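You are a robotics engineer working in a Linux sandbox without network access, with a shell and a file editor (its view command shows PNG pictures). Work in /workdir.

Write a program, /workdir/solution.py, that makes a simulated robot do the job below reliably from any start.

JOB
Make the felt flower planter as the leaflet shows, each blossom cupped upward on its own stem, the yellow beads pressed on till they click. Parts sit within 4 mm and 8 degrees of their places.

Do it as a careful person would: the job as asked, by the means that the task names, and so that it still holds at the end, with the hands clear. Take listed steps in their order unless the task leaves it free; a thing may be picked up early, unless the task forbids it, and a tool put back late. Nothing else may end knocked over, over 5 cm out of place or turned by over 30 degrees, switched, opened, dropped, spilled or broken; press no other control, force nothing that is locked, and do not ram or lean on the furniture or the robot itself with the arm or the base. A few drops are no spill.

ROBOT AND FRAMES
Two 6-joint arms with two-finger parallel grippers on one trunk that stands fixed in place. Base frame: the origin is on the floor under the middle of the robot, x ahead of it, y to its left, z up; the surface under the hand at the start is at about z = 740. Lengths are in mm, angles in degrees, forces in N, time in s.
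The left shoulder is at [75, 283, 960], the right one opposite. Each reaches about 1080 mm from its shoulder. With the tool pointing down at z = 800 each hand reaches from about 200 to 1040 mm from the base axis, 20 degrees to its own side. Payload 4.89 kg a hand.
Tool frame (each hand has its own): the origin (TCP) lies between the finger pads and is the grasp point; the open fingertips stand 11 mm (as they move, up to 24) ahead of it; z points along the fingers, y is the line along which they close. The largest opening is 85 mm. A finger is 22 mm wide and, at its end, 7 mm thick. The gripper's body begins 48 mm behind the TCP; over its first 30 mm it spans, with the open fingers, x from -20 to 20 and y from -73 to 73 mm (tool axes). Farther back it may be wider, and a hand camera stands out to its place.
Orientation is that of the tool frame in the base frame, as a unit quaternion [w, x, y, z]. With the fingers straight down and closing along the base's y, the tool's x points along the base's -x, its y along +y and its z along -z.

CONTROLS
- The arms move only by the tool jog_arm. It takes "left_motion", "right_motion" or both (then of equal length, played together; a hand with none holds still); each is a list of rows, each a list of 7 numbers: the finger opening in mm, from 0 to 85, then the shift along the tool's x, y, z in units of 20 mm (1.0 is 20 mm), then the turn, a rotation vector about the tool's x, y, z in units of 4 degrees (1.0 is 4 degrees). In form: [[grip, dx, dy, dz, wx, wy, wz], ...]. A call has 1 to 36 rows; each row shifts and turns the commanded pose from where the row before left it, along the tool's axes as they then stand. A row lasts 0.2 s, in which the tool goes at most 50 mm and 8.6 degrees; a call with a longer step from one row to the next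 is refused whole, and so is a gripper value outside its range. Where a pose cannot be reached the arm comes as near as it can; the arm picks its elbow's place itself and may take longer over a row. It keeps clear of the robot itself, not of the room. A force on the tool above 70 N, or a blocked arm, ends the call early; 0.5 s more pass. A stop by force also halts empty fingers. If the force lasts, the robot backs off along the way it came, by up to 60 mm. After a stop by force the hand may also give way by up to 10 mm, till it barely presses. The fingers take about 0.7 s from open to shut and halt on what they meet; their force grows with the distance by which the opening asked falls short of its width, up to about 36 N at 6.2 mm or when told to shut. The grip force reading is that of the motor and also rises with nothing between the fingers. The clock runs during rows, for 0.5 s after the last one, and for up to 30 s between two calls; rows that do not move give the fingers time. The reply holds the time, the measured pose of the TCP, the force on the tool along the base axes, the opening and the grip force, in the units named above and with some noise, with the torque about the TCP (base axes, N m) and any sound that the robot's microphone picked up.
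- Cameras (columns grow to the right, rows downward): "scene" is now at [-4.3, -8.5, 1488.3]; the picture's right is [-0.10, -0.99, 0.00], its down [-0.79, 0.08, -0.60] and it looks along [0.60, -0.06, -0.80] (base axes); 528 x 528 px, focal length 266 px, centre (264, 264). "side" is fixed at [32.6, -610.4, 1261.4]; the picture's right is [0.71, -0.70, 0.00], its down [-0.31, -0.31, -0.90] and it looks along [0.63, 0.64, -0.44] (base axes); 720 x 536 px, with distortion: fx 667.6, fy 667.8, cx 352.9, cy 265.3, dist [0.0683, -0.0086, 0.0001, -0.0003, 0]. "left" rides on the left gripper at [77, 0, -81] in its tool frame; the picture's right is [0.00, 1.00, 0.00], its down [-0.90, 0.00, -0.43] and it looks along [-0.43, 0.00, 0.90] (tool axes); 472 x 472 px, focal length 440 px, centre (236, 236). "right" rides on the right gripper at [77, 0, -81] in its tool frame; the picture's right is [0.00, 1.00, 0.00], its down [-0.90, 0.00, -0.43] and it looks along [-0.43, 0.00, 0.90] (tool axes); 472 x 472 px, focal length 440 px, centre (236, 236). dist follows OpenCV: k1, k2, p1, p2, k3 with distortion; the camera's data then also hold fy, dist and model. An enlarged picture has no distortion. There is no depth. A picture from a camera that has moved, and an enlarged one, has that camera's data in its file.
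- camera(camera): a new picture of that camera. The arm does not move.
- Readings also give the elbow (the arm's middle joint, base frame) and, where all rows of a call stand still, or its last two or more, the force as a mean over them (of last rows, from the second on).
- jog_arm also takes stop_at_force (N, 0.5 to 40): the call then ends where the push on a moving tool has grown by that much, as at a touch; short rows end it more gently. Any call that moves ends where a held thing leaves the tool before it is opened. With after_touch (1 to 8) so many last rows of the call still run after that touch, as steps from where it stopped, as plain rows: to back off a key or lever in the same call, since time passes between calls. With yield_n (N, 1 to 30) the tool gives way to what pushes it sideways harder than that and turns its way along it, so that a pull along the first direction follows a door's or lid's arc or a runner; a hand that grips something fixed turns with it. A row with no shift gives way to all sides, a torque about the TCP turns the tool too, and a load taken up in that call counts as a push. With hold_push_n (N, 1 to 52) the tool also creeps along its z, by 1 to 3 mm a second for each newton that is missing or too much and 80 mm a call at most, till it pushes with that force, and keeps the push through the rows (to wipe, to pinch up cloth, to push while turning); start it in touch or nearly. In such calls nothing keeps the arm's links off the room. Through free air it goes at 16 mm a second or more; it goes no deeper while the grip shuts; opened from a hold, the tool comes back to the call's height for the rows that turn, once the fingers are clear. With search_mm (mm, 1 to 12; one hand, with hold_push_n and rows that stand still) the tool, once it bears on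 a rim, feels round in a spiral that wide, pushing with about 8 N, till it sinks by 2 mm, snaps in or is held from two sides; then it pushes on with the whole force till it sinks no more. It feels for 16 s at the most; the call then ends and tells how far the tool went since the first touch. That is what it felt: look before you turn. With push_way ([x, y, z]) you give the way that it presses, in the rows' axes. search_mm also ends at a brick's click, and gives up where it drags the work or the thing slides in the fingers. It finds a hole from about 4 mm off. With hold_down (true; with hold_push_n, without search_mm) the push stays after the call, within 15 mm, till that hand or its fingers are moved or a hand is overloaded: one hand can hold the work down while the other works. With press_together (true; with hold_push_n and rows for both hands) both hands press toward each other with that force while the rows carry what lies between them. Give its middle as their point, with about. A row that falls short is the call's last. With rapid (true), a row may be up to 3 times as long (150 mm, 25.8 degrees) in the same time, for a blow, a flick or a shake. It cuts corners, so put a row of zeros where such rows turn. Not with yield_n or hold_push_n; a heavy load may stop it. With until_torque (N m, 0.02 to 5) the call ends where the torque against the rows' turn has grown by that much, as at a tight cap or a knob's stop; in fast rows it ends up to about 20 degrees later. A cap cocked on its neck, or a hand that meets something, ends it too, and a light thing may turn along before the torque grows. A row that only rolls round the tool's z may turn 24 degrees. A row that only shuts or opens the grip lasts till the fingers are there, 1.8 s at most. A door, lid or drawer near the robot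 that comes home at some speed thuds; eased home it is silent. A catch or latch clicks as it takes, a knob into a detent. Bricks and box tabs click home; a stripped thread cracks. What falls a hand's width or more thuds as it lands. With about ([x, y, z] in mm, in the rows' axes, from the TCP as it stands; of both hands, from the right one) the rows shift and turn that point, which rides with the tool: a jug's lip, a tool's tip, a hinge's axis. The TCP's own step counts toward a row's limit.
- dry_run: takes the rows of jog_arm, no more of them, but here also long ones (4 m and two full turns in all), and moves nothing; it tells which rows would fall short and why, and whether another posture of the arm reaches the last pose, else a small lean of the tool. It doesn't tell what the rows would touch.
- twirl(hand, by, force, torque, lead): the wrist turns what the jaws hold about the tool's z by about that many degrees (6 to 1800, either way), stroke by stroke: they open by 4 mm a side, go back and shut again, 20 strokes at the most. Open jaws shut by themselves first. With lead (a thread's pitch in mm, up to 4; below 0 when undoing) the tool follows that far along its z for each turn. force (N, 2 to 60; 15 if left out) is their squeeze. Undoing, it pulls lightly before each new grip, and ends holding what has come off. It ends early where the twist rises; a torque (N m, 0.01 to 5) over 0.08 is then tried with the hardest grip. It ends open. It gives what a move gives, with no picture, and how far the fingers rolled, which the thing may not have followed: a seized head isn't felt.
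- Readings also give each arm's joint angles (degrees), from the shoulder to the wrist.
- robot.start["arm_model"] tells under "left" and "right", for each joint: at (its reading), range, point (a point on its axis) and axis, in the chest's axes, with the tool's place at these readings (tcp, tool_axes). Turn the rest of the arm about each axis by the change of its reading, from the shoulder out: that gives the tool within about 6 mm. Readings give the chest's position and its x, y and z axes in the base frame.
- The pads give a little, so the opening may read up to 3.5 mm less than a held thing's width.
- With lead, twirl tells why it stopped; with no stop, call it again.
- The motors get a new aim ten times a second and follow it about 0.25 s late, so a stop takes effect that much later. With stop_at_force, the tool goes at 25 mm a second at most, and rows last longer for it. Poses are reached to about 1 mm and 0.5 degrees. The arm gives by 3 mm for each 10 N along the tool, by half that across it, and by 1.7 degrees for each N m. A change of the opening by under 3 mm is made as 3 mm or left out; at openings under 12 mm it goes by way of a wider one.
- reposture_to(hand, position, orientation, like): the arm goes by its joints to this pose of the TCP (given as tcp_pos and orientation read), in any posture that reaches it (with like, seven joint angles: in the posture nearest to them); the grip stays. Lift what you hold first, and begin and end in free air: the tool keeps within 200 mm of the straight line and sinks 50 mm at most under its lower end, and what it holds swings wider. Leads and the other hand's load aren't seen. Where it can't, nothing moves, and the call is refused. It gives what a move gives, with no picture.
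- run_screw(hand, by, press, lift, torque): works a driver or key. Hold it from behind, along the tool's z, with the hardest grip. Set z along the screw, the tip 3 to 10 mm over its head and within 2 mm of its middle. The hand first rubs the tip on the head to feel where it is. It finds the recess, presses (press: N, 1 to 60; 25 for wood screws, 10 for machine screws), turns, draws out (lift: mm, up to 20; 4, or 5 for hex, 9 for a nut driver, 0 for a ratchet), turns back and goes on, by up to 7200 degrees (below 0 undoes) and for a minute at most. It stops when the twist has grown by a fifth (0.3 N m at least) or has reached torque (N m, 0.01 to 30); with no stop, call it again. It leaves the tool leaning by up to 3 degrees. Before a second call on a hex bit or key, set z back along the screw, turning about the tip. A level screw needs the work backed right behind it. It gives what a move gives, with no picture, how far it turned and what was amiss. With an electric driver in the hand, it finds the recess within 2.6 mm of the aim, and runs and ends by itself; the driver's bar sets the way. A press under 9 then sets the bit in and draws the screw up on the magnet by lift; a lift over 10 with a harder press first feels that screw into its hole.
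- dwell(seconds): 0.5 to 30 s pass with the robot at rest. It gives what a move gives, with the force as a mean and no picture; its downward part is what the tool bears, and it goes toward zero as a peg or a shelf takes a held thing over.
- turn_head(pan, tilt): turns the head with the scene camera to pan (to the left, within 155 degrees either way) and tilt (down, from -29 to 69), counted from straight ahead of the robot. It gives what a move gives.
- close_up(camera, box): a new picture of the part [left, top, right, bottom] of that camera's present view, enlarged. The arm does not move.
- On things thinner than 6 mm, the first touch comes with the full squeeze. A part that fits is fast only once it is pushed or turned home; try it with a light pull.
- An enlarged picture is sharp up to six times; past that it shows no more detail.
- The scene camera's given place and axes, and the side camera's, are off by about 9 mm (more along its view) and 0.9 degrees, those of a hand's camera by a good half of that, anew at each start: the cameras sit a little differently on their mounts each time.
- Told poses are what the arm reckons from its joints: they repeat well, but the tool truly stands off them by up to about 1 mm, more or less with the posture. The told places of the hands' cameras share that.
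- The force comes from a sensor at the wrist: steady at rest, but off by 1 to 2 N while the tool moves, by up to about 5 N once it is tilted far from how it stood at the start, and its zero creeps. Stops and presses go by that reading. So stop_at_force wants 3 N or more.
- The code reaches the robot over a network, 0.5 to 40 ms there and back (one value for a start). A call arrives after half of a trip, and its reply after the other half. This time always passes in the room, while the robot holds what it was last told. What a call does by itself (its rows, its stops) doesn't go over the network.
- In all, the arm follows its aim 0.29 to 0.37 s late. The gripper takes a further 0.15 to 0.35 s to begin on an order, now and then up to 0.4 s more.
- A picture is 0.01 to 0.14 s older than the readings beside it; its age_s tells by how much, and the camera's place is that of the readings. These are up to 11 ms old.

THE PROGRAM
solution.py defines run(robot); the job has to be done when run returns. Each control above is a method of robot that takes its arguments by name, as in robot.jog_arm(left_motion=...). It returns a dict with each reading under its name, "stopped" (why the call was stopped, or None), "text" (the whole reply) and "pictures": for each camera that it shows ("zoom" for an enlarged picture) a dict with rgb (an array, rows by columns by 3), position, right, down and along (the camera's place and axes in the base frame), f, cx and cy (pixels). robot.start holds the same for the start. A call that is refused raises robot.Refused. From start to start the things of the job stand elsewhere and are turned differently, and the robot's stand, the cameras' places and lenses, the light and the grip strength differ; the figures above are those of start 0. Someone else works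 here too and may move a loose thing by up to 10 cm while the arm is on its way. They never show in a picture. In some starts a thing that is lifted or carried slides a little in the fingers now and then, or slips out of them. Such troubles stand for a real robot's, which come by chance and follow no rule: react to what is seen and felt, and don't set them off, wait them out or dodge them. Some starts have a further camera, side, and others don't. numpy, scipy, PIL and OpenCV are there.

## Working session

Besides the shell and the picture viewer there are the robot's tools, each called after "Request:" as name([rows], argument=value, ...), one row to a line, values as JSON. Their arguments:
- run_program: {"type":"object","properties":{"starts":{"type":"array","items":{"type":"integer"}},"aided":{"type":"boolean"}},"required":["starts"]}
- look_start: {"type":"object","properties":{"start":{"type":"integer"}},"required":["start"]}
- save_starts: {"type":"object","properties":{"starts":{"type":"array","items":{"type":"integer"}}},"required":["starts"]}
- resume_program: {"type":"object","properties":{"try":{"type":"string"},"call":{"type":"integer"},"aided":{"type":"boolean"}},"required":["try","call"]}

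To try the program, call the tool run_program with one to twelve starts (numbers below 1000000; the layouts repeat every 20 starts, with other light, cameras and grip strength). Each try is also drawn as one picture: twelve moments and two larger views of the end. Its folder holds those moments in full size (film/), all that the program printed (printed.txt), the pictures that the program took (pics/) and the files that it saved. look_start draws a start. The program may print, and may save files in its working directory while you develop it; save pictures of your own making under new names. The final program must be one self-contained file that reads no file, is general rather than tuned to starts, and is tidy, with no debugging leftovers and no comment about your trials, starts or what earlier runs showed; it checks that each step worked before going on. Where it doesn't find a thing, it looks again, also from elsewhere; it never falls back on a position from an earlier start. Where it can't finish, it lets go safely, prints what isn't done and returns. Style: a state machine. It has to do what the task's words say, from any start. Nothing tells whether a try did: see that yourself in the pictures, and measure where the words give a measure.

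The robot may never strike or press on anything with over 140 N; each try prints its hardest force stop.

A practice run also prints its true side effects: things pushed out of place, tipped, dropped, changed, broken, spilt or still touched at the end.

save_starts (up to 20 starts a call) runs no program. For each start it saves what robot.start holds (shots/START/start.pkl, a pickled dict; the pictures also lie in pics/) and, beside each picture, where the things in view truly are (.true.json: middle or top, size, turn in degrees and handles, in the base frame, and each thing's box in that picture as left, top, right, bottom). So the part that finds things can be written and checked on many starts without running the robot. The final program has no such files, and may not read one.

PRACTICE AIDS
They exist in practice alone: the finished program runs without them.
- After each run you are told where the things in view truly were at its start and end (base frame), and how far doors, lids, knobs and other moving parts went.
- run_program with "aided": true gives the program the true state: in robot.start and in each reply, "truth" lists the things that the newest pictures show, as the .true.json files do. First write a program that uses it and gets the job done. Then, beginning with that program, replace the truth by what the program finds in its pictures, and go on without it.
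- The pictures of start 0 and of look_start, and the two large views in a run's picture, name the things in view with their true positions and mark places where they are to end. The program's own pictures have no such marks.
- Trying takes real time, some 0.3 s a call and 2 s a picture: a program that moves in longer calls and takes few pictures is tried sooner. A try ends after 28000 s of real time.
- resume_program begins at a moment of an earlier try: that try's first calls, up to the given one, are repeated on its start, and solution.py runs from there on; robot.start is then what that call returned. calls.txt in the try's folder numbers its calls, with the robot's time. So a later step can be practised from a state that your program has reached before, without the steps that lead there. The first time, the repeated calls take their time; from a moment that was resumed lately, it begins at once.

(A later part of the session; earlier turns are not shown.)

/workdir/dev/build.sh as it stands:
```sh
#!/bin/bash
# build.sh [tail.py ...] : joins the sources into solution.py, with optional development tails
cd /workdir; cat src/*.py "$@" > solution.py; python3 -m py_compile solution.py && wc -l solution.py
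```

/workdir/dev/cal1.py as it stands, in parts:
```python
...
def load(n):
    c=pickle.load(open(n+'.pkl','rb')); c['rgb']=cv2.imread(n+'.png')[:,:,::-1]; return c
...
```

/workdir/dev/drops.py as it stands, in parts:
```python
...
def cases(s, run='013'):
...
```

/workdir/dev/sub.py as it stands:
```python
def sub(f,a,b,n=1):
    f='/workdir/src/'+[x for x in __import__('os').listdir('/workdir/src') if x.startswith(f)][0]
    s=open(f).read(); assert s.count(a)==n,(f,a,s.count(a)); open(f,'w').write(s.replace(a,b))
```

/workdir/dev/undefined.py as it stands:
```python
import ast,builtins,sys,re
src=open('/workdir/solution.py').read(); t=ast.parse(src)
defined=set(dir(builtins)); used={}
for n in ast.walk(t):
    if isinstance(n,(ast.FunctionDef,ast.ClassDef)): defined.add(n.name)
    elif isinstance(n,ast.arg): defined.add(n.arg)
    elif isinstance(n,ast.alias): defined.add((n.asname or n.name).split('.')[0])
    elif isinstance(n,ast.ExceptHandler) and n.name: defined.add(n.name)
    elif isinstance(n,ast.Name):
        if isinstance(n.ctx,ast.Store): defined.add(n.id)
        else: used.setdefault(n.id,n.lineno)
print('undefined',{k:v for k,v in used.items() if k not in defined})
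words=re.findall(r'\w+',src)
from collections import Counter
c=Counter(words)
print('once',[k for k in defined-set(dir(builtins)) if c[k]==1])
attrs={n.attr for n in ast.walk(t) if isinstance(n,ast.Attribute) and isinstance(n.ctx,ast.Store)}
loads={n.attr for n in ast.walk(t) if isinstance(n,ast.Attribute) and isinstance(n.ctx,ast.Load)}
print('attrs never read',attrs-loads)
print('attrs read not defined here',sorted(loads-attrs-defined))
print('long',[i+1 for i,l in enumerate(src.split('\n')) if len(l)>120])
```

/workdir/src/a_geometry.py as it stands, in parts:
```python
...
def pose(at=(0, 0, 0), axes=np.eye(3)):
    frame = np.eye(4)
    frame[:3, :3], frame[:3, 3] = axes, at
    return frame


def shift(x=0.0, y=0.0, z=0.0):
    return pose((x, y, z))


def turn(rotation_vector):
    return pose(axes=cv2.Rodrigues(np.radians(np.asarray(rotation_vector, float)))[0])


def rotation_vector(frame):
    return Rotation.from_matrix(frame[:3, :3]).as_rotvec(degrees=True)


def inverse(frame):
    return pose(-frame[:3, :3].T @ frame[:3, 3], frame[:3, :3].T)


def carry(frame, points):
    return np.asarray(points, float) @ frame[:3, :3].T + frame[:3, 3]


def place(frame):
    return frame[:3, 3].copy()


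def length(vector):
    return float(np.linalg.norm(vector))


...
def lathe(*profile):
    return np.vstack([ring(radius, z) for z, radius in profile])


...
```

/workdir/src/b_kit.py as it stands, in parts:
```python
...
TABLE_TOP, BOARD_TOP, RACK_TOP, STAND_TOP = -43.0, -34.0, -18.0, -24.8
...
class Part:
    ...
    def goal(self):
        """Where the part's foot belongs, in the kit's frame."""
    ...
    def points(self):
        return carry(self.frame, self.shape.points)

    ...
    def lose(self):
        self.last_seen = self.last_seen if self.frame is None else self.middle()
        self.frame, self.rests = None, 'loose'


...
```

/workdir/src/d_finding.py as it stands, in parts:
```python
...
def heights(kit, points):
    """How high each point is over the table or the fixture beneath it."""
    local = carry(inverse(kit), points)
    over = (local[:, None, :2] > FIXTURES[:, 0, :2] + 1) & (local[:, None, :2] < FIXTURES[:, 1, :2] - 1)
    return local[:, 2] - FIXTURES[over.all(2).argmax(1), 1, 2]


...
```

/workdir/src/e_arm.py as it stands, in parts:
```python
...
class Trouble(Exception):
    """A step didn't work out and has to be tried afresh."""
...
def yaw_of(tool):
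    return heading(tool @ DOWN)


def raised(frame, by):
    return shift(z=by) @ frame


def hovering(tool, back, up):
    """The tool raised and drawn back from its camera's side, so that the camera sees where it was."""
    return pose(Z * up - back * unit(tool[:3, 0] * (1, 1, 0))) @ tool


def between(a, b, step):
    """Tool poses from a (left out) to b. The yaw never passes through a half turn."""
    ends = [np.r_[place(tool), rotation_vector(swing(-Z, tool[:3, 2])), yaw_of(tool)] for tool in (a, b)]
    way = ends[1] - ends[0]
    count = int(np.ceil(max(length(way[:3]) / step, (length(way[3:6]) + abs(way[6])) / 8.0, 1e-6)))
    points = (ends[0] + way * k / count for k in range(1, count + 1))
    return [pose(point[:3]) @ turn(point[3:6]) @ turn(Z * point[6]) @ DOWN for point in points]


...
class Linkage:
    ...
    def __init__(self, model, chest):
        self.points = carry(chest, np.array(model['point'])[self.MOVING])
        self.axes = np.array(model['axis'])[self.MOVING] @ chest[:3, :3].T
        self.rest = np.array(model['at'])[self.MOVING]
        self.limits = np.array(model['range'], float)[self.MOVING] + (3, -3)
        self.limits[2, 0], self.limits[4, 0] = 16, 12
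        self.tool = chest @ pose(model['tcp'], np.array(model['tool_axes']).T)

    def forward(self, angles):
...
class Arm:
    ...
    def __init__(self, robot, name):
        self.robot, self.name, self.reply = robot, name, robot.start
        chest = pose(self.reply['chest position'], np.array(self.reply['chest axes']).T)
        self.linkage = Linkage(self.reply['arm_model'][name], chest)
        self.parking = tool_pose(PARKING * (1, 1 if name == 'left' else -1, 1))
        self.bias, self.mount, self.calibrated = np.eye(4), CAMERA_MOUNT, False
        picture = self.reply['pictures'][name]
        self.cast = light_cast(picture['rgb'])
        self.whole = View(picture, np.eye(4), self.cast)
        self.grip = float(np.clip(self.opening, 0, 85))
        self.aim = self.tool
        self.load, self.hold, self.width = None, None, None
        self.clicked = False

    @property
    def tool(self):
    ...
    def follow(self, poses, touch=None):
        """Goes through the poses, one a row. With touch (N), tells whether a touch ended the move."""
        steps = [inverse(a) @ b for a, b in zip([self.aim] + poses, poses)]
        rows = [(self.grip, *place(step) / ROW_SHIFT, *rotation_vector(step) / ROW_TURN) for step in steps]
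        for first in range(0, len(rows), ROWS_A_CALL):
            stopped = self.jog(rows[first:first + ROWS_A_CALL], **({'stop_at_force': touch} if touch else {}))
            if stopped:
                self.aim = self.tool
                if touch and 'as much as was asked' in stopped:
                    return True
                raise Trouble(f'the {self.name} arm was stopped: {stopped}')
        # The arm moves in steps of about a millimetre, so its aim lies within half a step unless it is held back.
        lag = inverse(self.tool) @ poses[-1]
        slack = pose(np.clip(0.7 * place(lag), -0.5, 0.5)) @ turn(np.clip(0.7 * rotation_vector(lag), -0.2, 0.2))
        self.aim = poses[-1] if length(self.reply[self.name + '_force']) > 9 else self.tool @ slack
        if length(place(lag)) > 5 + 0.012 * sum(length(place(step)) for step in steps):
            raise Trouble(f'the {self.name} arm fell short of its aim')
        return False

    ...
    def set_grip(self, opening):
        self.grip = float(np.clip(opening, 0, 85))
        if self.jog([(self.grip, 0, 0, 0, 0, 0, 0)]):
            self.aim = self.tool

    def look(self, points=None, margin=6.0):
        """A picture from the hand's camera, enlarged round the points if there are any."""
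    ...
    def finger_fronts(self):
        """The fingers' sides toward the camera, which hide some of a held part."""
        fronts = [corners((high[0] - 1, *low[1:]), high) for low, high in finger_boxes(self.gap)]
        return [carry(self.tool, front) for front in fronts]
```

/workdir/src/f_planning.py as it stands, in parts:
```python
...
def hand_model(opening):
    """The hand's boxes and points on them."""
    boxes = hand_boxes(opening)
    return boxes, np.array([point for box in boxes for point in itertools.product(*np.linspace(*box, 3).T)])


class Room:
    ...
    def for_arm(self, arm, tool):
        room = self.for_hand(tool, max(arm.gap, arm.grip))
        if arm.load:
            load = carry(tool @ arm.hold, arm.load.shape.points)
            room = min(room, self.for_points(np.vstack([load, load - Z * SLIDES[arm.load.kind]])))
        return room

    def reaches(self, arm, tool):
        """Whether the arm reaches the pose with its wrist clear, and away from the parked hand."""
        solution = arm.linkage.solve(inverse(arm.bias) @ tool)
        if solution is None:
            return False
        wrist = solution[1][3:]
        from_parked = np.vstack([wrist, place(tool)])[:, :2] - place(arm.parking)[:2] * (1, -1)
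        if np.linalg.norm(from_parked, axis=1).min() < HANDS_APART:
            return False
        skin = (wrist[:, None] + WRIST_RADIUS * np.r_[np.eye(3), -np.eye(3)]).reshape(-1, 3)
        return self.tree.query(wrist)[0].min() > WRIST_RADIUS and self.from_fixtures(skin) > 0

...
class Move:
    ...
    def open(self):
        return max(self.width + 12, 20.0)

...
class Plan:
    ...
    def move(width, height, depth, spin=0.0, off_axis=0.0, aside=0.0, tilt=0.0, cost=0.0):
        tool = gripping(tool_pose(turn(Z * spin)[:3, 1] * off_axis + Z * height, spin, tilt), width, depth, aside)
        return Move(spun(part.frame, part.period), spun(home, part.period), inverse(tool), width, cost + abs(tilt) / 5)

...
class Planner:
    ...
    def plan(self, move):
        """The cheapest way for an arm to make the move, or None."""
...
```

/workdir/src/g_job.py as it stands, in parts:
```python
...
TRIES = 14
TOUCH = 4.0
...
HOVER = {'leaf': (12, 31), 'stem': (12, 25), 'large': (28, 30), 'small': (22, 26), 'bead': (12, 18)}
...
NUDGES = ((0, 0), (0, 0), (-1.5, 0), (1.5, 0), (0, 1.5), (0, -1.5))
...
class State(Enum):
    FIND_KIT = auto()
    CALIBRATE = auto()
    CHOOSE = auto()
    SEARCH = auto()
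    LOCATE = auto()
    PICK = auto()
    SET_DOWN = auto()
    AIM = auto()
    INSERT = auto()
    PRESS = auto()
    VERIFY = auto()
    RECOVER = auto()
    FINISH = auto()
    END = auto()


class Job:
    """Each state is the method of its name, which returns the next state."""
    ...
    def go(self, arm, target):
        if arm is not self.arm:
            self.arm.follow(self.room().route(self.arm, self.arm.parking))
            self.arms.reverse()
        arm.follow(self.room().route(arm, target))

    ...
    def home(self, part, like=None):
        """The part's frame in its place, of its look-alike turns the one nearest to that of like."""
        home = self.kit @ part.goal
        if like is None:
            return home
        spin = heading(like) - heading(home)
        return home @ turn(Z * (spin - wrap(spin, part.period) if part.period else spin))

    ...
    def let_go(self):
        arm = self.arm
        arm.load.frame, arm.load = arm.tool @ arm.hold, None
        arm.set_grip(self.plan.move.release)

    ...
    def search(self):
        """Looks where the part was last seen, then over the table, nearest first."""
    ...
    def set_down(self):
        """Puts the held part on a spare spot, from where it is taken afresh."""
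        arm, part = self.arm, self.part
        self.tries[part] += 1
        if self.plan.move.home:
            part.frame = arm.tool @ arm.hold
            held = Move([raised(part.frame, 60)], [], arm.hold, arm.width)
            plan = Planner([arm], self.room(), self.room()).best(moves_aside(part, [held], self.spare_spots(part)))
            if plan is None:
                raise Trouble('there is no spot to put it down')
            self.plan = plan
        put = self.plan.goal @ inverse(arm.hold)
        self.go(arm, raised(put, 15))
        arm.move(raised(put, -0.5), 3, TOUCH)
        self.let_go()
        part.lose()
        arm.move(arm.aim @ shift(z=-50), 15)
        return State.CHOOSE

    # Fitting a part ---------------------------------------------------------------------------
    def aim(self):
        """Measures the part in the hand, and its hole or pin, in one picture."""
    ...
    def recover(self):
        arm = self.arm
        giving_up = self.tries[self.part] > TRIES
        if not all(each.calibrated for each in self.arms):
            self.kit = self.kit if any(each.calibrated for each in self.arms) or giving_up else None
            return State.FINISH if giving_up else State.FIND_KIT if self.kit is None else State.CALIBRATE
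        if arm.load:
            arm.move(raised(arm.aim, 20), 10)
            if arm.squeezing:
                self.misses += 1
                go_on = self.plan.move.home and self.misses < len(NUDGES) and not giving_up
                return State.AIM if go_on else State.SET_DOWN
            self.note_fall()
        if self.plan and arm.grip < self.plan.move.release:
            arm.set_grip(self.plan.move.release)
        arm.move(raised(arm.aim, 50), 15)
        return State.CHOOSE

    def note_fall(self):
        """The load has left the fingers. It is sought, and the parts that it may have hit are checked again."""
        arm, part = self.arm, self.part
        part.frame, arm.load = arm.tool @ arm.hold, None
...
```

```bash
cd /workdir; grep -n -A14 "AIM .*stem" runs/019_start24/log.txt | cut -c1-200 | head -90; ls runs/019_start*/*aim.pkl | wc -l; ls runs/01[678]_start*/*aim.pkl | wc -l
```

```text
150:  182.8 AIM short stem of flower 1 cpu 18
151-  186.7       l 16  [631.72  46.11 900.76] yaw -45.0 tilt 0.0 open 15.7 gf 19.1 F [0.0, -0.4, 0.3] 
152-  186.7    fit 051_aim share 0.56 n 221 d [0.04 0.2  0.01] rot [-0.61 -0.11 -0.  ] at [631.85  46.59 860.51]
153-  186.7    fit 052_aim share 0.70 n 194 d [-0.62  0.2   0.01] rot [-0.74 -0.52  0.  ] at [633.77  44.74 860.59]
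154-  186.7    fit 053_aim share 0.75 n 73 d [ 0.4  -0.69 -0.01] rot [0. 0. 0.] at [623.    54.24 783.82]
155-  186.7 INSERT short stem of flower 1 cpu 19
156-  188.1       l 1  [623.93  53.22 901.36] yaw -44.9 tilt 5.6 open 15.7 gf 20.0 F [0.4, 0.2, 0.1] 
157-  189.7       l 5 {'stop_at_force': 4.0} [624.33  53.52 881.66] yaw -44.9 tilt 5.6 open 15.7 gf 20.5 F [-0.1, -0.6, 1.0] 
158-  190.7       l 2  [624.33  53.52 881.66] yaw -44.9 tilt 5.6 open 15.7 gf 19.9 F [-0.3, -0.4, 0.8] 
159-  191.7       l 2  [623.23  52.12 881.86] yaw -44.9 tilt 5.6 open 15.7 gf 19.6 F [0.3, -0.1, 0.4] 
160-  192.7       l 2  [624.53  53.12 881.66] yaw -44.9 tilt 5.6 open 15.7 gf 20.3 F [-0.3, 0.1, 0.3] 
161-  194.3       l 14 {'stop_at_force': 4.0} [624.43  52.82 876.36] yaw -44.9 tilt 5.5 open 15.7 gf 19.7 F [0.2, -0.1, 1.0] ["stopped in row 5 (left hand): the force on the tool changed by as much as
162-  194.3    !!! Trouble('it stopped 21 mm short')
163-  194.3 RECOVER short stem of flower 1 cpu 19
164-  195.2       l 2  [624.23  52.92 896.26] yaw -44.9 tilt 5.6 open 15.7 gf 19.4 F [0.0, -0.2, -0.1] 
165:  195.2 AIM short stem of flower 1 cpu 19
166-  196.7       l 4  [632.32  46.11 904.26] yaw -44.9 tilt 5.4 open 15.7 gf 20.0 F [-0.6, -0.1, 0.4] 
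167-  196.7    fit 055_aim share 0.73 n 267 d [ 0.15  0.12 -0.01] rot [ 0.72  2.12 -0.  ] at [630.49  47.45 864.06]
168-  196.7    fit 056_aim share 0.80 n 63 d [ 0.56 -0.3  -0.02] rot [0. 0. 0.] at [623.16  54.63 783.81]
169-  196.7 INSERT short stem of flower 1 cpu 19
170-  197.8       l 1  [623.83  54.12 904.46] yaw -45.0 tilt 3.2 open 15.7 gf 20.1 F [-0.2, -0.2, 0.6] 
171-  199.6       l 6 {'stop_at_force': 4.0} [623.63  54.62 881.56] yaw -45.0 tilt 3.2 open 15.7 gf 19.9 F [0.6, -0.3, 1.1] 
172-  201.2       l 13 {'stop_at_force': 4.0} [623.73  54.42 876.36] yaw -45.0 tilt 3.2 open 15.7 gf 19.5 F [0.2, -0.1, 1.1] ["stopped in row 5 (left hand): the force on the tool changed by as much as
173-  201.2    !!! Trouble('it stopped 21 mm short')
174-  201.2 RECOVER short stem of flower 1 cpu 19
175-  202.2       l 2  [623.43  54.32 896.76] yaw -44.9 tilt 3.7 open 15.7 gf 19.7 F [-0.3, -0.4, 0.2] 
176:  202.2 AIM short stem of flower 1 cpu 19
177-  203.6       l 4  [631.42  45.11 907.06] yaw -44.9 tilt 3.4 open 15.7 gf 19.4 F [-0.1, 0.0, 0.1] 
178-  203.6    fit 058_aim share 0.67 n 269 d [-0.09 -0.01 -0.01] rot [-0.42 -0.41  0.  ] at [631.37  46.02 866.82]
179-  203.6    fit 059_aim share 0.81 n 61 d [ 0.57 -0.44 -0.02] rot [0. 0. 0.] at [623.18  54.49 783.81]
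180-  203.6 INSERT short stem of flower 1 cpu 20
181-  204.6       l 1  [622.63  54.62 907.76] yaw -45.0 tilt 3.9 open 15.7 gf 19.6 F [0.0, -0.4, 0.9] 
182-  206.6       l 7 {'stop_at_force': 4.0} [622.43  54.92 880.86] yaw -45.0 tilt 4.0 open 15.7 gf 19.8 F [0.2, 0.0, 0.5] 
183-  208.0       l 13 {'stop_at_force': 4.0} [622.33  54.72 876.36] yaw -45.0 tilt 4.0 open 15.7 gf 19.8 F [0.5, -0.1, 1.3] ["stopped in row 5 (left hand): the force on the tool changed by as much as
184-  208.0    !!! Trouble('it stopped 21 mm short')
185-  208.0 RECOVER short stem of flower 1 cpu 20
186-  209.0       l 2  [622.23  54.62 896.86] yaw -45.0 tilt 4.0 open 15.7 gf 20.4 F [0.1, 0.4, -0.2] 
187:  209.0 AIM short stem of flower 1 cpu 20
188-  210.5       l 4  [631.62  45.41 910.36] yaw -45.0 tilt 4.0 open 15.7 gf 19.4 F [-0.2, 0.3, 0.4] 
189-  210.5    fit 061_aim share 0.68 n 265 d [-0.02  0.04 -0.01] rot [ 0.14 -0.15  0.  ] at [631.08  46.22 870.13]
190-  210.5    fit 062_aim share 0.86 n 60 d [ 0.64 -0.6  -0.02] rot [0. 0. 0.] at [623.25  54.33 783.81]
191-  210.5 INSERT short stem of flower 1 cpu 20
192-  211.6       l 1  [624.93  52.32 910.36] yaw -45.0 tilt 4.0 open 15.7 gf 20.1 F [0.4, -0.3, 0.4] 
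193-  213.8       l 8 {'stop_at_force': 4.0} [623.93  52.02 881.66] yaw -45.0 tilt 4.0 open 15.7 gf 19.4 F [0.4, 0.1, 0.6] 
194-  214.8       l 2  [624.83  53.32 881.66] yaw -45.0 tilt 4.0 open 15.7 gf 19.9 F [0.1, -0.4, 0.8] 
195-  216.3       l 14 {'stop_at_force': 4.0} [624.73  53.02 876.26] yaw -45.0 tilt 4.0 open 15.7 gf 19.7 F [-0.3, -0.5, 1.0] ["stopped in row 5 (left hand): the force on the tool changed by as much a
196-  216.3    !!! Trouble('it stopped 21 mm short')
197-  216.3 RECOVER short stem of flower 1 cpu 20
198-  217.3       l 2  [624.63  53.22 895.76] yaw -45.0 tilt 4.0 open 15.7 gf 19.8 F [0.0, -0.5, -0.2] 
199:  217.3 AIM short stem of flower 1 cpu 20
200-  218.7       l 4  [631.62  45.61 913.86] yaw -45.0 tilt 4.0 open 15.7 gf 19.3 F [0.0, 0.3, 0.5] 
201-  218.7    fit 064_aim share 0.68 n 262 d [-0.07 -0.   -0.01] rot [-0.12 -0.26  0.  ] at [631.23  46.33 873.63]
202-  218.7    fit 065_aim share 0.88 n 59 d [ 0.8  -0.38 -0.02] rot [0. 0. 0.] at [623.4   54.55 783.81]
203-  218.7 INSERT short stem of flower 1 cpu 20
204-  219.7       l 1  [625.03  54.62 913.66] yaw -45.0 tilt 4.0 open 15.7 gf 20.1 F [0.6, -0.4, 0.3] 
205-  222.1       l 9 {'stop_at_force': 4.0} [625.63  54.62 880.96] yaw -45.0 tilt 4.0 open 15.7 gf 19.7 F [0.0, 0.1, 0.7] 
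206-  223.1       l 2  [624.63  54.62 880.86] yaw -45.0 tilt 4.0 open 15.7 gf 19.5 F [0.3, -0.1, 0.8] 
207-  224.6       l 13 {'stop_at_force': 4.0} [624.53  54.62 876.26] yaw -45.0 tilt 4.0 open 15.7 gf 19.6 F [-0.2, -0.1, 0.7] ["stopped in row 5 (left hand): the force on the tool changed by as much a
208-  224.6    !!! Trouble('it stopped 21 mm short')
209-  224.6 RECOVER short stem of flower 1 cpu 20
210-  225.6       l 2  [624.13  54.62 895.86] yaw -44.9 tilt 4.6 open 15.7 gf 18.9 F [0.3, -0.1, 0.2] 
211:  225.6 AIM short stem of flower 1 cpu 20
212-  227.0       l 4  [631.12  45.41 916.26] yaw -44.9 tilt 4.1 open 15.7 gf 20.0 F [-0.1, 0.3, 0.2] 
213-  227.0    fit 067_aim share 0.69 n 264 d [-0.08  0.06 -0.  ] rot [ 0.11 -0.57  0.  ] at [630.73  45.86 876.04]
214-  227.0    fit 068_aim share 0.81 n 58 d [ 0.63 -0.68 -0.02] rot [0. 0. 0.] at [623.23  54.25 783.81]
215-  227.0 INSERT short stem of flower 1 cpu 21
216-  228.1       l 1  [622.93  52.52 915.96] yaw -44.9 tilt 4.6 open 15.7 gf 19.3 F [0.0, -0.3, 0.7] 
217-  230.5       l 9 {'stop_at_force': 4.0} [622.43  52.02 881.76] yaw -45.0 tilt 4.5 open 15.7 gf 20.0 F [0.3, -0.3, 0.6] 
218-  232.1       l 14 {'stop_at_force': 4.0} [622.53  52.02 875.96] yaw -44.9 tilt 4.5 open 15.7 gf 19.4 F [0.3, -0.2, 1.0] ["stopped in row 6 (left hand): the force on the tool changed by as much as
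219-  232.1    !!! Trouble('it stopped 20 mm short')
220-  232.1 RECOVER short stem of flower 1 cpu 21
221-  233.1       l 2  [622.73  51.82 895.56] yaw -44.9 tilt 5.1 open 15.7 gf 19.2 F [0.1, -0.5, -0.4] 
222-  233.1 SET_DOWN short stem of flower 1 cpu 21
223-  238.7       l 24  [424.51  33.   799.86] yaw -89.5 tilt 67.8 open 15.7 gf 19.6 F [0.0, 0.9, -1.9] 
224-  240.5       l 6 {'stop_at_force': 4.0} [424.61  32.9  783.96] yaw -89.5 tilt 67.8 open 15.7 gf 19.5 F [0.0, 0.9, -1.3] 
225-  241.7       l 1  [424.61  32.9  783.96] yaw -89.5 tilt 67.8 open 23.2 gf 0.0 F [-0.2, 1.0, -1.6] 
--
245:  271.8 AIM short stem of flower 1 cpu 28
246-  277.1       l 22  [621.34  60.62 901.46] yaw -77.8 tilt 44.3 open 15.9 gf 18.2 F [0.0, 0.8, 0.7] 
247-  277.1    fit 080_aim share 0.84 n 308 d [0.24 0.1  0.04] rot [-0.62 -6.72  0.  ] at [625.95  40.4  861.51]
248-  277.1    fit 081_aim share 0.71 n 49 d [-0.28  1.11 -0.01] rot [0. 0. 0.] at [622.32  56.04 783.81]
249-  277.1 INSERT short stem of flower 1 cpu 29
250-  278.2       l 1  [618.15  71.93 901.56] yaw -77.7 tilt 37.7 open 15.9 gf 18.5 F [0.4, 0.5, -0.3] 
251-  279.8       l 5 {'stop_at_force': 4.0} [618.95  71.53 883.56] yaw -77.7 tilt 37.8 open 15.9 gf 19.0 F [0.2, 0.4, 0.5] 
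252-  281.3       l 14 {'stop_at_force': 4.0} [619.25  71.32 879.56] yaw -77.7 tilt 37.8 open 15.9 gf 19.0 F [0.3, 0.8, 0.6] ["stopped in row 5 (left hand): the force on the tool changed by as much as
253-  281.3    !!! Trouble('it stopped 22 mm short')
254-  281.3 RECOVER short stem of flower 1 cpu 29
255-  282.3       l 2  [618.95  71.33 899.46] yaw -77.7 tilt 37.8 open 15.9 gf 18.1 F [-0.1, 0.3, 0.0] 
256:  282.3 AIM short stem of flower 1 cpu 29
257-  283.7       l 4  [620.64  62.02 906.76] yaw -77.7 tilt 44.5 open 15.9 gf 18.6 F [-0.1, 1.2, 0.2] 
6
542
```

```bash
cd /workdir; cat dev/mont.py; python3 - <<'E'
import re,glob
# first stem-aim fits for each run of 019
for d in sorted(glob.glob('/workdir/runs/019_start*')):
    L=open(d+'/log.txt').read().split('\n'); out=[]
    for i,l in enumerate(L):
        if 'AIM' in l and 'stem' in l:
            fs=[]
            for m in L[i+1:i+14]:
                if ' fit ' in m: fs.append(re.search(r'fit (\d+)_aim share (\S+) n (\d+)',m).groups())
                elif 'INSERT' in m: break
            out.append(('S' if 'short' in l else 'L')+'/'.join(f'{a}:{b}' for a,b,c in fs[:-1]))
    print(d[-2:],*out)
E
```

```text
import sys,cv2,numpy as np,os
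def mont(paths,out,cols=4,size=472,rot=False):
    ims=[]
    for p in paths:
        x=cv2.imread(p) if isinstance(p,str) else p
        s=size/max(x.shape[:2]); x=cv2.resize(x,None,fx=s,fy=s,interpolation=cv2.INTER_AREA if s<1 else cv2.INTER_CUBIC)
        if rot: x=x[::-1,::-1].copy()
        y=np.zeros((size,size,3),np.uint8); y[:x.shape[0],:x.shape[1]]=x[:size,:size]
        if isinstance(p,str): cv2.putText(y,os.path.basename(p)[:-4],(4,14),0,0.5,(0,0,255),1)
        ims.append(y)
    while len(ims)%cols: ims.append(np.zeros_like(ims[0]))
    cv2.imwrite(out,np.vstack([np.hstack(ims[i:i+cols]) for i in range(0,len(ims),cols)]))
if __name__=='__main__':
    a=sys.argv[1:]; rot='-r' in a; a=[x for x in a if x!='-r']
    mont(a[2:],'/workdir/dev/m.png',int(a[0]),int(a[1]),rot)
21 S061:0.69 S066:0.70 L071:0.74 L076:0.64
24 S051:0.56/052:0.70 S055:0.73 S058:0.67 S061:0.68 S064:0.68 S067:0.69 S080:0.84 S083:0.64 S088:0.63 L093:0.74 L098:0.99
25 S058:0.84 S063:0.89 L068:0.86 L073:0.72
29 S068:0.80 S073:0.83 L078:0.69 L083:0.97
31 S073:0.72 S078:0.65 L083:0.64 L088:1.00
32 S058:0.81 S063:0.79 L068:0.86 L073:0.65
33 S052:0.78 S057:0.73 L062:0.71 L067:0.84
34 S051:0.68 S056:0.69 L061:0.69 L066:0.94
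35 S052:0.70 S057:0.70 L062:0.64 L067:0.94
36
37 S050:0.72 S053:0.77 S058:0.67 L063:0.67 L068:0.63
38 S051:0.81 S056:0.82 L061:0.67 L066:0.52/067:0.50/068:0.43/069:0.64 L072:0.51/073:0.58/074:0.80 L077:0.68 L080:0.67 L083:0.71 L086:0.60/087:0.73 L100:0.93 L103:0.88
```

```bash
cd /workdir; python3 dev/mont.py 3 472 runs/019_start24/051_aim.jpg runs/019_start24/052_aim.jpg runs/019_start24/080_aim.jpg runs/019_start38/066_aim.jpg runs/019_start38/069_aim.jpg runs/019_start37/050_aim.jpg runs/019_start21/076_aim.jpg runs/019_start31/078_aim.jpg runs/019_start31/088_aim.jpg
```

```text
(no output)
```

View /workdir/dev/m.png

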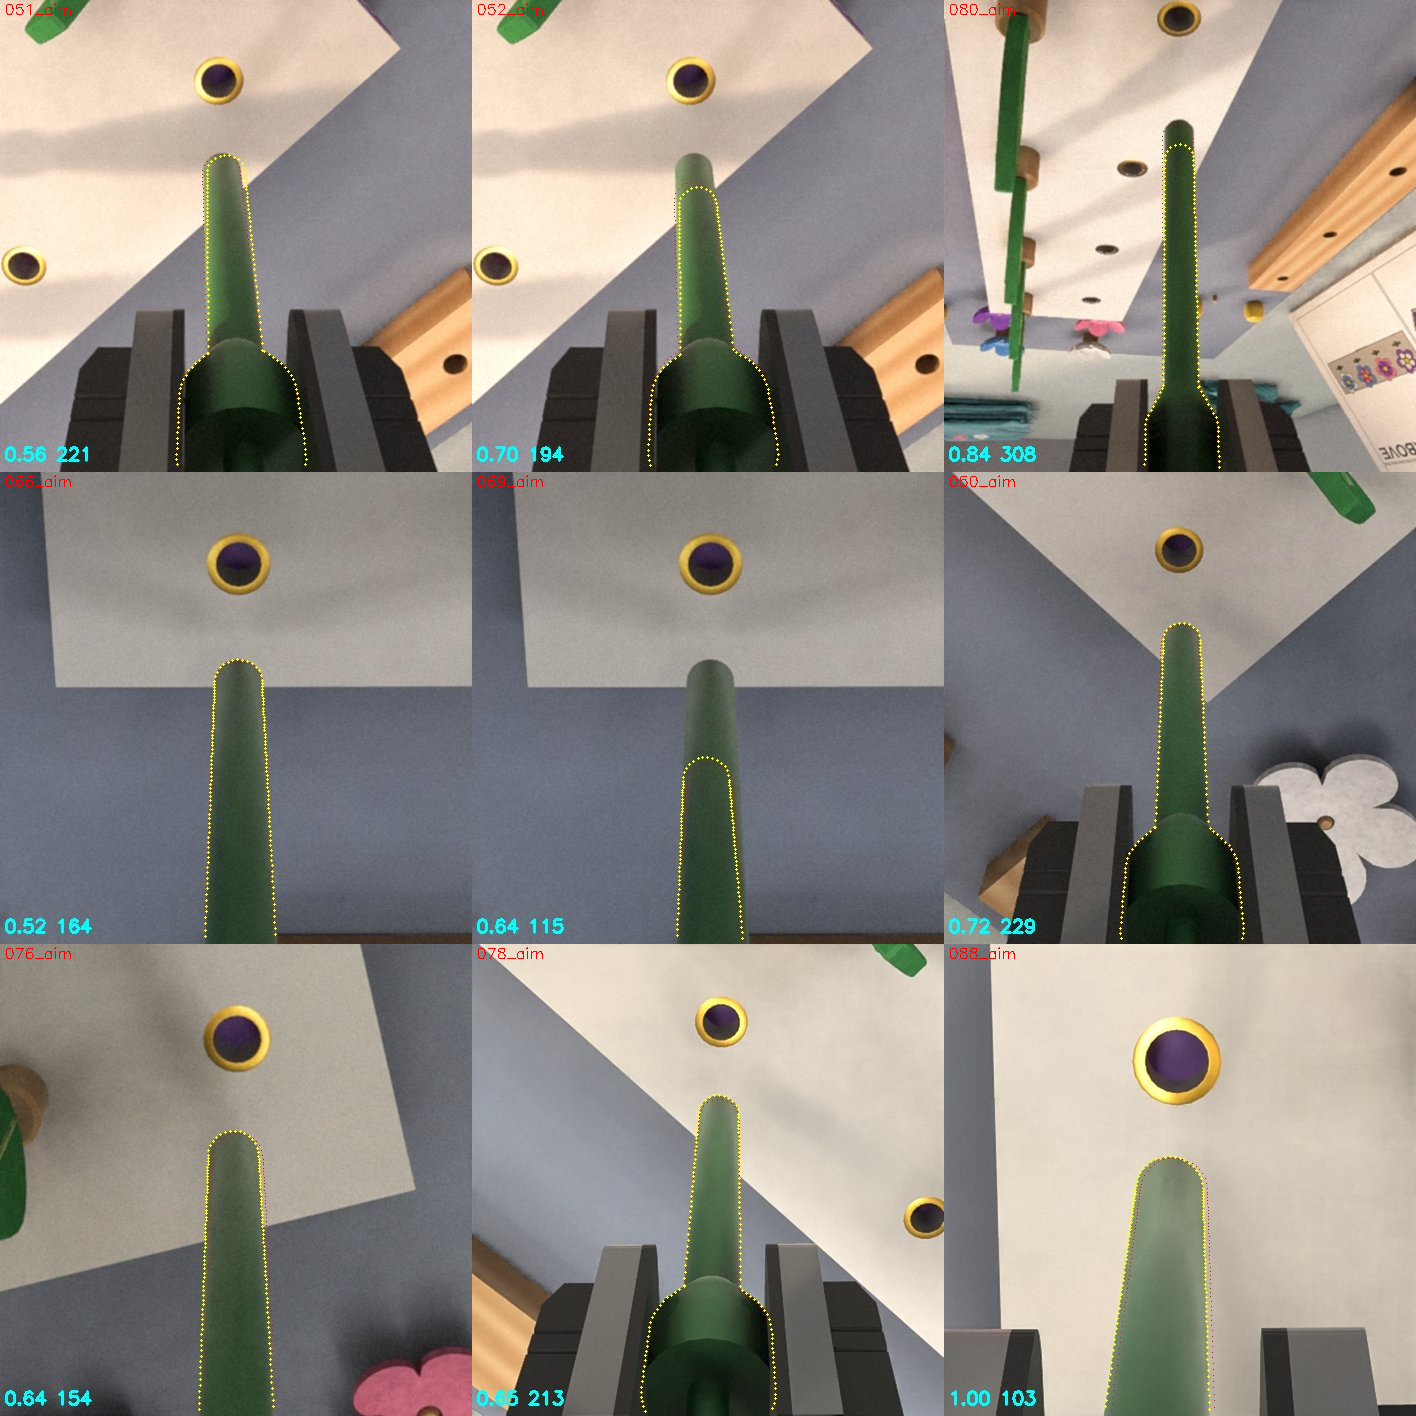

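```bash
cd /workdir; cat > dev/s32.py <<'E'
exec(open('/workdir/dev/base.py').read())
import matplotlib
E
python3 dev/s32.py 2>&1 | tail -1
cat > dev/s32.py <<'E'
exec(open('/workdir/dev/base.py').read())
seen=set(); cases=[]
for f in sorted(glob.glob('/workdir/runs/01[2-9]_start*/*aim.pkl')):
    d=pickle.load(open(f,'rb'))
    if d['axes'] is None or len(d['shape'][0])!=3 or d['shape'][1]!=['green']*3: continue
    if d['shape'][0][0][:,2].min()>0.1: continue
    key=d['views'][0][0]['rgb'].tobytes()[:3000]
    if key in seen: continue
    seen.add(key); cases.append(f)
print(len(cases)); json.dump(cases,open('/workdir/dev/stemcases.json','w'))
print(Counter(c.split('/')[-2] for c in cases))
E
python3 dev/s32.py
```

```text
ModuleNotFoundError: No module named 'matplotlib'
23
Counter({'012_start1': 4, '012_start5': 4, '012_start9': 4, '014_start11': 4, '017_start0': 2, '018_start5': 2, '019_start38': 2, '018_start8': 1})
```

```bash
cd /workdir; python3 - <<'E'
exec(open('/workdir/dev/sub.py').read())
sub('e','''        self.limits = np.array(model['range'], float)[self.MOVING] + (3, -3)
        self.limits[2, 0], self.limits[4, 0] = 16, 12
''','''        self.limits = np.array(model['range'], float)[self.MOVING] + (3, -3)
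        # The elbow and the wrist stay short of where the arm is stretched out or would meet itself.
        self.limits[2], self.limits[3, 1], self.limits[4] = (16, 155), 232, (12, 150)
''')
sub('e','''        self.load, self.hold, self.width = None, None, None
        self.clicked = False
''','''        self.load, self.hold, self.width = None, None, None
        self.clicked = False
        self.unreached = []
''')
sub('e','''            raise Trouble(f'the {self.name} arm fell short of its aim')
''','''            if not pressed:
                self.unreached.append(poses[-1])
            raise Trouble(f'the {self.name} arm fell short of its aim')
''')
sub('e','''        self.aim = poses[-1] if length(self.reply[self.name + '_force']) > 9 else self.tool @ slack
''','''        pressed = length(self.reply[self.name + '_force']) > 9
        self.aim = poses[-1] if pressed else self.tool @ slack
''')
sub('f','''        if solution is None:
            return False
        wrist''','''        if solution is None or any(alike(tool, other) for other in arm.unreached):
            return False
        wrist''')
sub('e','''def between(a, b, step):''','''def alike(a, b):
    step = inverse(a) @ b
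    return length(place(step)) < 45 and length(rotation_vector(step)) < 10


def between(a, b, step):''')
sub('g','''        if self.plan.move.home:
            part.frame = arm.tool @ arm.hold
''','''        if self.misses:
            part.frame = arm.tool @ arm.hold
''')
sub('g','''        put = self.plan.goal @ inverse(arm.hold)
        self.go(arm, raised(put, 15))
        arm.move(raised(put, -0.5), 3, TOUCH)
        self.let_go()
        part.lose()
        arm.move(arm.aim @ shift(z=-50), 15)
        return State.CHOOSE
''','''        self.go(arm, raised(self.plan.goal @ inverse(arm.hold), 15))
        return State.LOWER

    def lower(self):
        """Lowers the held part till it rests on something, and lets go."""
        arm, part = self.arm, self.part
        lowest = carry(arm.tool @ arm.hold, part.shape.points)[:, 2].min()
        with suppress(Trouble):
            arm.move(raised(arm.aim, self.kit[2, 3] + TABLE_TOP - lowest - 0.5), 3, TOUCH)
        self.let_go()
        part.lose()
        arm.move(arm.aim @ shift(z=-50), 15)
        return State.CHOOSE
''')
E
grep -n "fall" src/f_planning.py
```

```text
227:        fall = max(lowest - carry(tool, hand_model(round(move.width))[1])[:, 2].min() + 0.6, 0)
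228:        frame = pose((*-carry(frame, part.shape.middle)[:2], fall - lowest)) @ frame
232:        cost += move.cost + abs(tilt) / 60 + fall * (0.3 if part.blossom else 1.5)
```

```bash
cd /workdir; python3 - <<'E'
exec(open('/workdir/dev/sub.py').read())
sub('a','from collections import Counter\n','from collections import Counter\nfrom contextlib import suppress\n')
sub('g','''            if plan is None:
                raise Trouble('there is no spot to put it down')
''','''            if plan is None:
                return State.LOWER
''')
sub('g','''        lowest = carry(arm.tool @ arm.hold, part.shape.points)[:, 2].min()
        with suppress(Trouble):
            arm.move(raised(arm.aim, self.kit[2, 3] + TABLE_TOP - lowest - 0.5), 3, TOUCH)
''','''        points = np.vstack([carry(arm.hold, part.shape.points), hand_model(round(arm.width))[1]])
        with suppress(Trouble):
            arm.move(raised(arm.aim, -heights(self.kit, carry(arm.aim, points)).min() - 0.3), 3, TOUCH)
''')
sub('g','''        """Puts the held part on a spare spot, from where it is taken afresh."""''','''        """Carries the held part to a spare spot, from where it is taken afresh."""''')
sub('g','''    SET_DOWN = auto()
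''','''    SET_DOWN = auto()
    LOWER = auto()
''')
sub('g','''        if arm.load:
            arm.move(raised(arm.aim, 20), 10)
            if arm.squeezing:
                self.misses += 1
                go_on = self.plan.move.home and self.misses < len(NUDGES) and not giving_up
                return State.AIM if go_on else State.SET_DOWN
            self.note_fall()
        if self.plan and arm.grip < self.plan.move.release:
            arm.set_grip(self.plan.move.release)
        arm.move(raised(arm.aim, 50), 15)
        return State.CHOOSE
''','''        if arm.load:
            with suppress(Trouble):
                arm.move(raised(arm.aim, 20), 10)
            if arm.squeezing:
                self.misses += 1
                if self.plan.move.home and self.misses < len(NUDGES) and not giving_up:
                    return State.AIM
                return State.SET_DOWN if self.tries[self.part] < TRIES + 6 else State.LOWER
            self.note_fall()
        if self.plan and arm.grip < self.plan.move.release:
            arm.set_grip(self.plan.move.release)
        with suppress(Trouble):
            arm.move(raised(arm.aim, 50), 15)
        return State.CHOOSE
''')
E
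cat > dev/t7.py <<'E'

# collects pictures of held stems from several sides
_aim7 = Job.aim
_done7 = set()
def _aimmany(self):
    arm, part = self.arm, self.part
    if part.kind == 'stem' and part not in _done7:
        _done7.add(part)
        rng = np.random.default_rng(int(arm.reply['time'] * 10))
        for k, yaw in enumerate(sorted(rng.uniform(-130, 130, 4))):
            spin = yaw - yaw_of(self.plan.goal @ inverse(arm.hold))
            entry = pose(carry(self.home(part), Z * part.travel), self.plan.goal[:3, :3]) @ turn(Z * spin)
            hover = raised(hovering(entry @ inverse(arm.hold), *HOVER['stem']), rng.choice([0, 0, 8, 20]))
            room = self.room()
            if room.for_arm(arm, hover) < 8 or not room.reaches(arm, hover): continue
            self.go(arm, hover)
            foot = carry(arm.tool @ arm.hold, part.shape.points[part.shape.points[:, 2] < 80])
            v = arm.look(np.vstack([foot, carry(entry, lathe((0, 8), (-12, 8)))]), 20 if k % 2 else 6)
            _pickle.dump(dict(view=(dict(rgb=cv2.imencode('.png', v.raw)[1], f=v.focal, cx=v.centre[0] + .5, cy=v.centre[1] + .5), v.frame, v.cast), tool=arm.tool, hold=arm.hold, width=arm.width, sort=part.sort, hiders=arm.finger_fronts()), open(f'stem_{part.column}_{k}.pkl', 'wb'))
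    return _aim7(self)
Job.aim = _aimmany
KEEP = False
def STOP(job, name): return name == 'choose' and all(p.done for p in job.parts if p.kind in ('leaf', 'stem'))
E
python3 dev/undefined.py; dev/build.sh dev/dbg.py dev/t7.py
```

```text
undefined {}
once ['locate', 'set_down', 'finish', 'find_kit', '__post_init__', 'verify', 'recover', 'search', 'insert', '__str__', 'choose', 'calibrate']
attrs never read set()
attrs read not defined here ['GaussianBlur', 'INTER_LINEAR', 'MORPH_CLOSE', 'MORPH_ELLIPSE', 'MORPH_OPEN', 'Refused', 'Rodrigues', 'T', 'add', 'allclose', 'append', 'arange', 'arctan2', 'argmax', 'argmin', 'argwhere', 'array', 'as_matrix', 'as_rotvec', 'asarray', 'ascontiguousarray', 'astype', 'bincount', 'broadcast_arrays', 'c_', 'ceil', 'chain', 'choice', 'clip', 'close_up', 'concatenate', 'connectedComponents', 'convexHull', 'copy', 'cov', 'cross', 'cumsum', 'default_rng', 'degrees', 'dilate', 'dry_run', 'dump', 'eigvalsh', 'exp', 'eye', 'fillConvexPoly', 'flatnonzero', 'float32', 'from_matrix', 'from_quat', 'full', 'fun', 'geomspace', 'get', 'getStructuringElement', 'gradient', 'hypot', 'inf', 'int32', 'isin', 'islice', 'items', 'jog_arm', 'join', 'linalg', 'linspace', 'log', 'lower', 'maximum', 'mean', 'median', 'minimum', 'morphologyEx', 'moveaxis', 'ndarray', 'norm', 'ones', 'outer', 'partition', 'percentile', 'pi', 'pinv', 'pop', 'product', 'ptp', 'query', 'query_ball_point', 'r_', 'radians', 'random', 'ravel', 'reduce', 'remap', 'reshape', 'reverse', 'roll', 'searchsorted', 'sqrt', 'stack', 'take_along_axis', 'tanh', 'tobytes', 'tolist', 'turn_head', 'uint8', 'uniform', 'unravel_index', 'values', 'vstack', 'where', 'zeros']
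long [351, 778, 1138, 1220, 1312, 1541, 1919]
2067 solution.py
```

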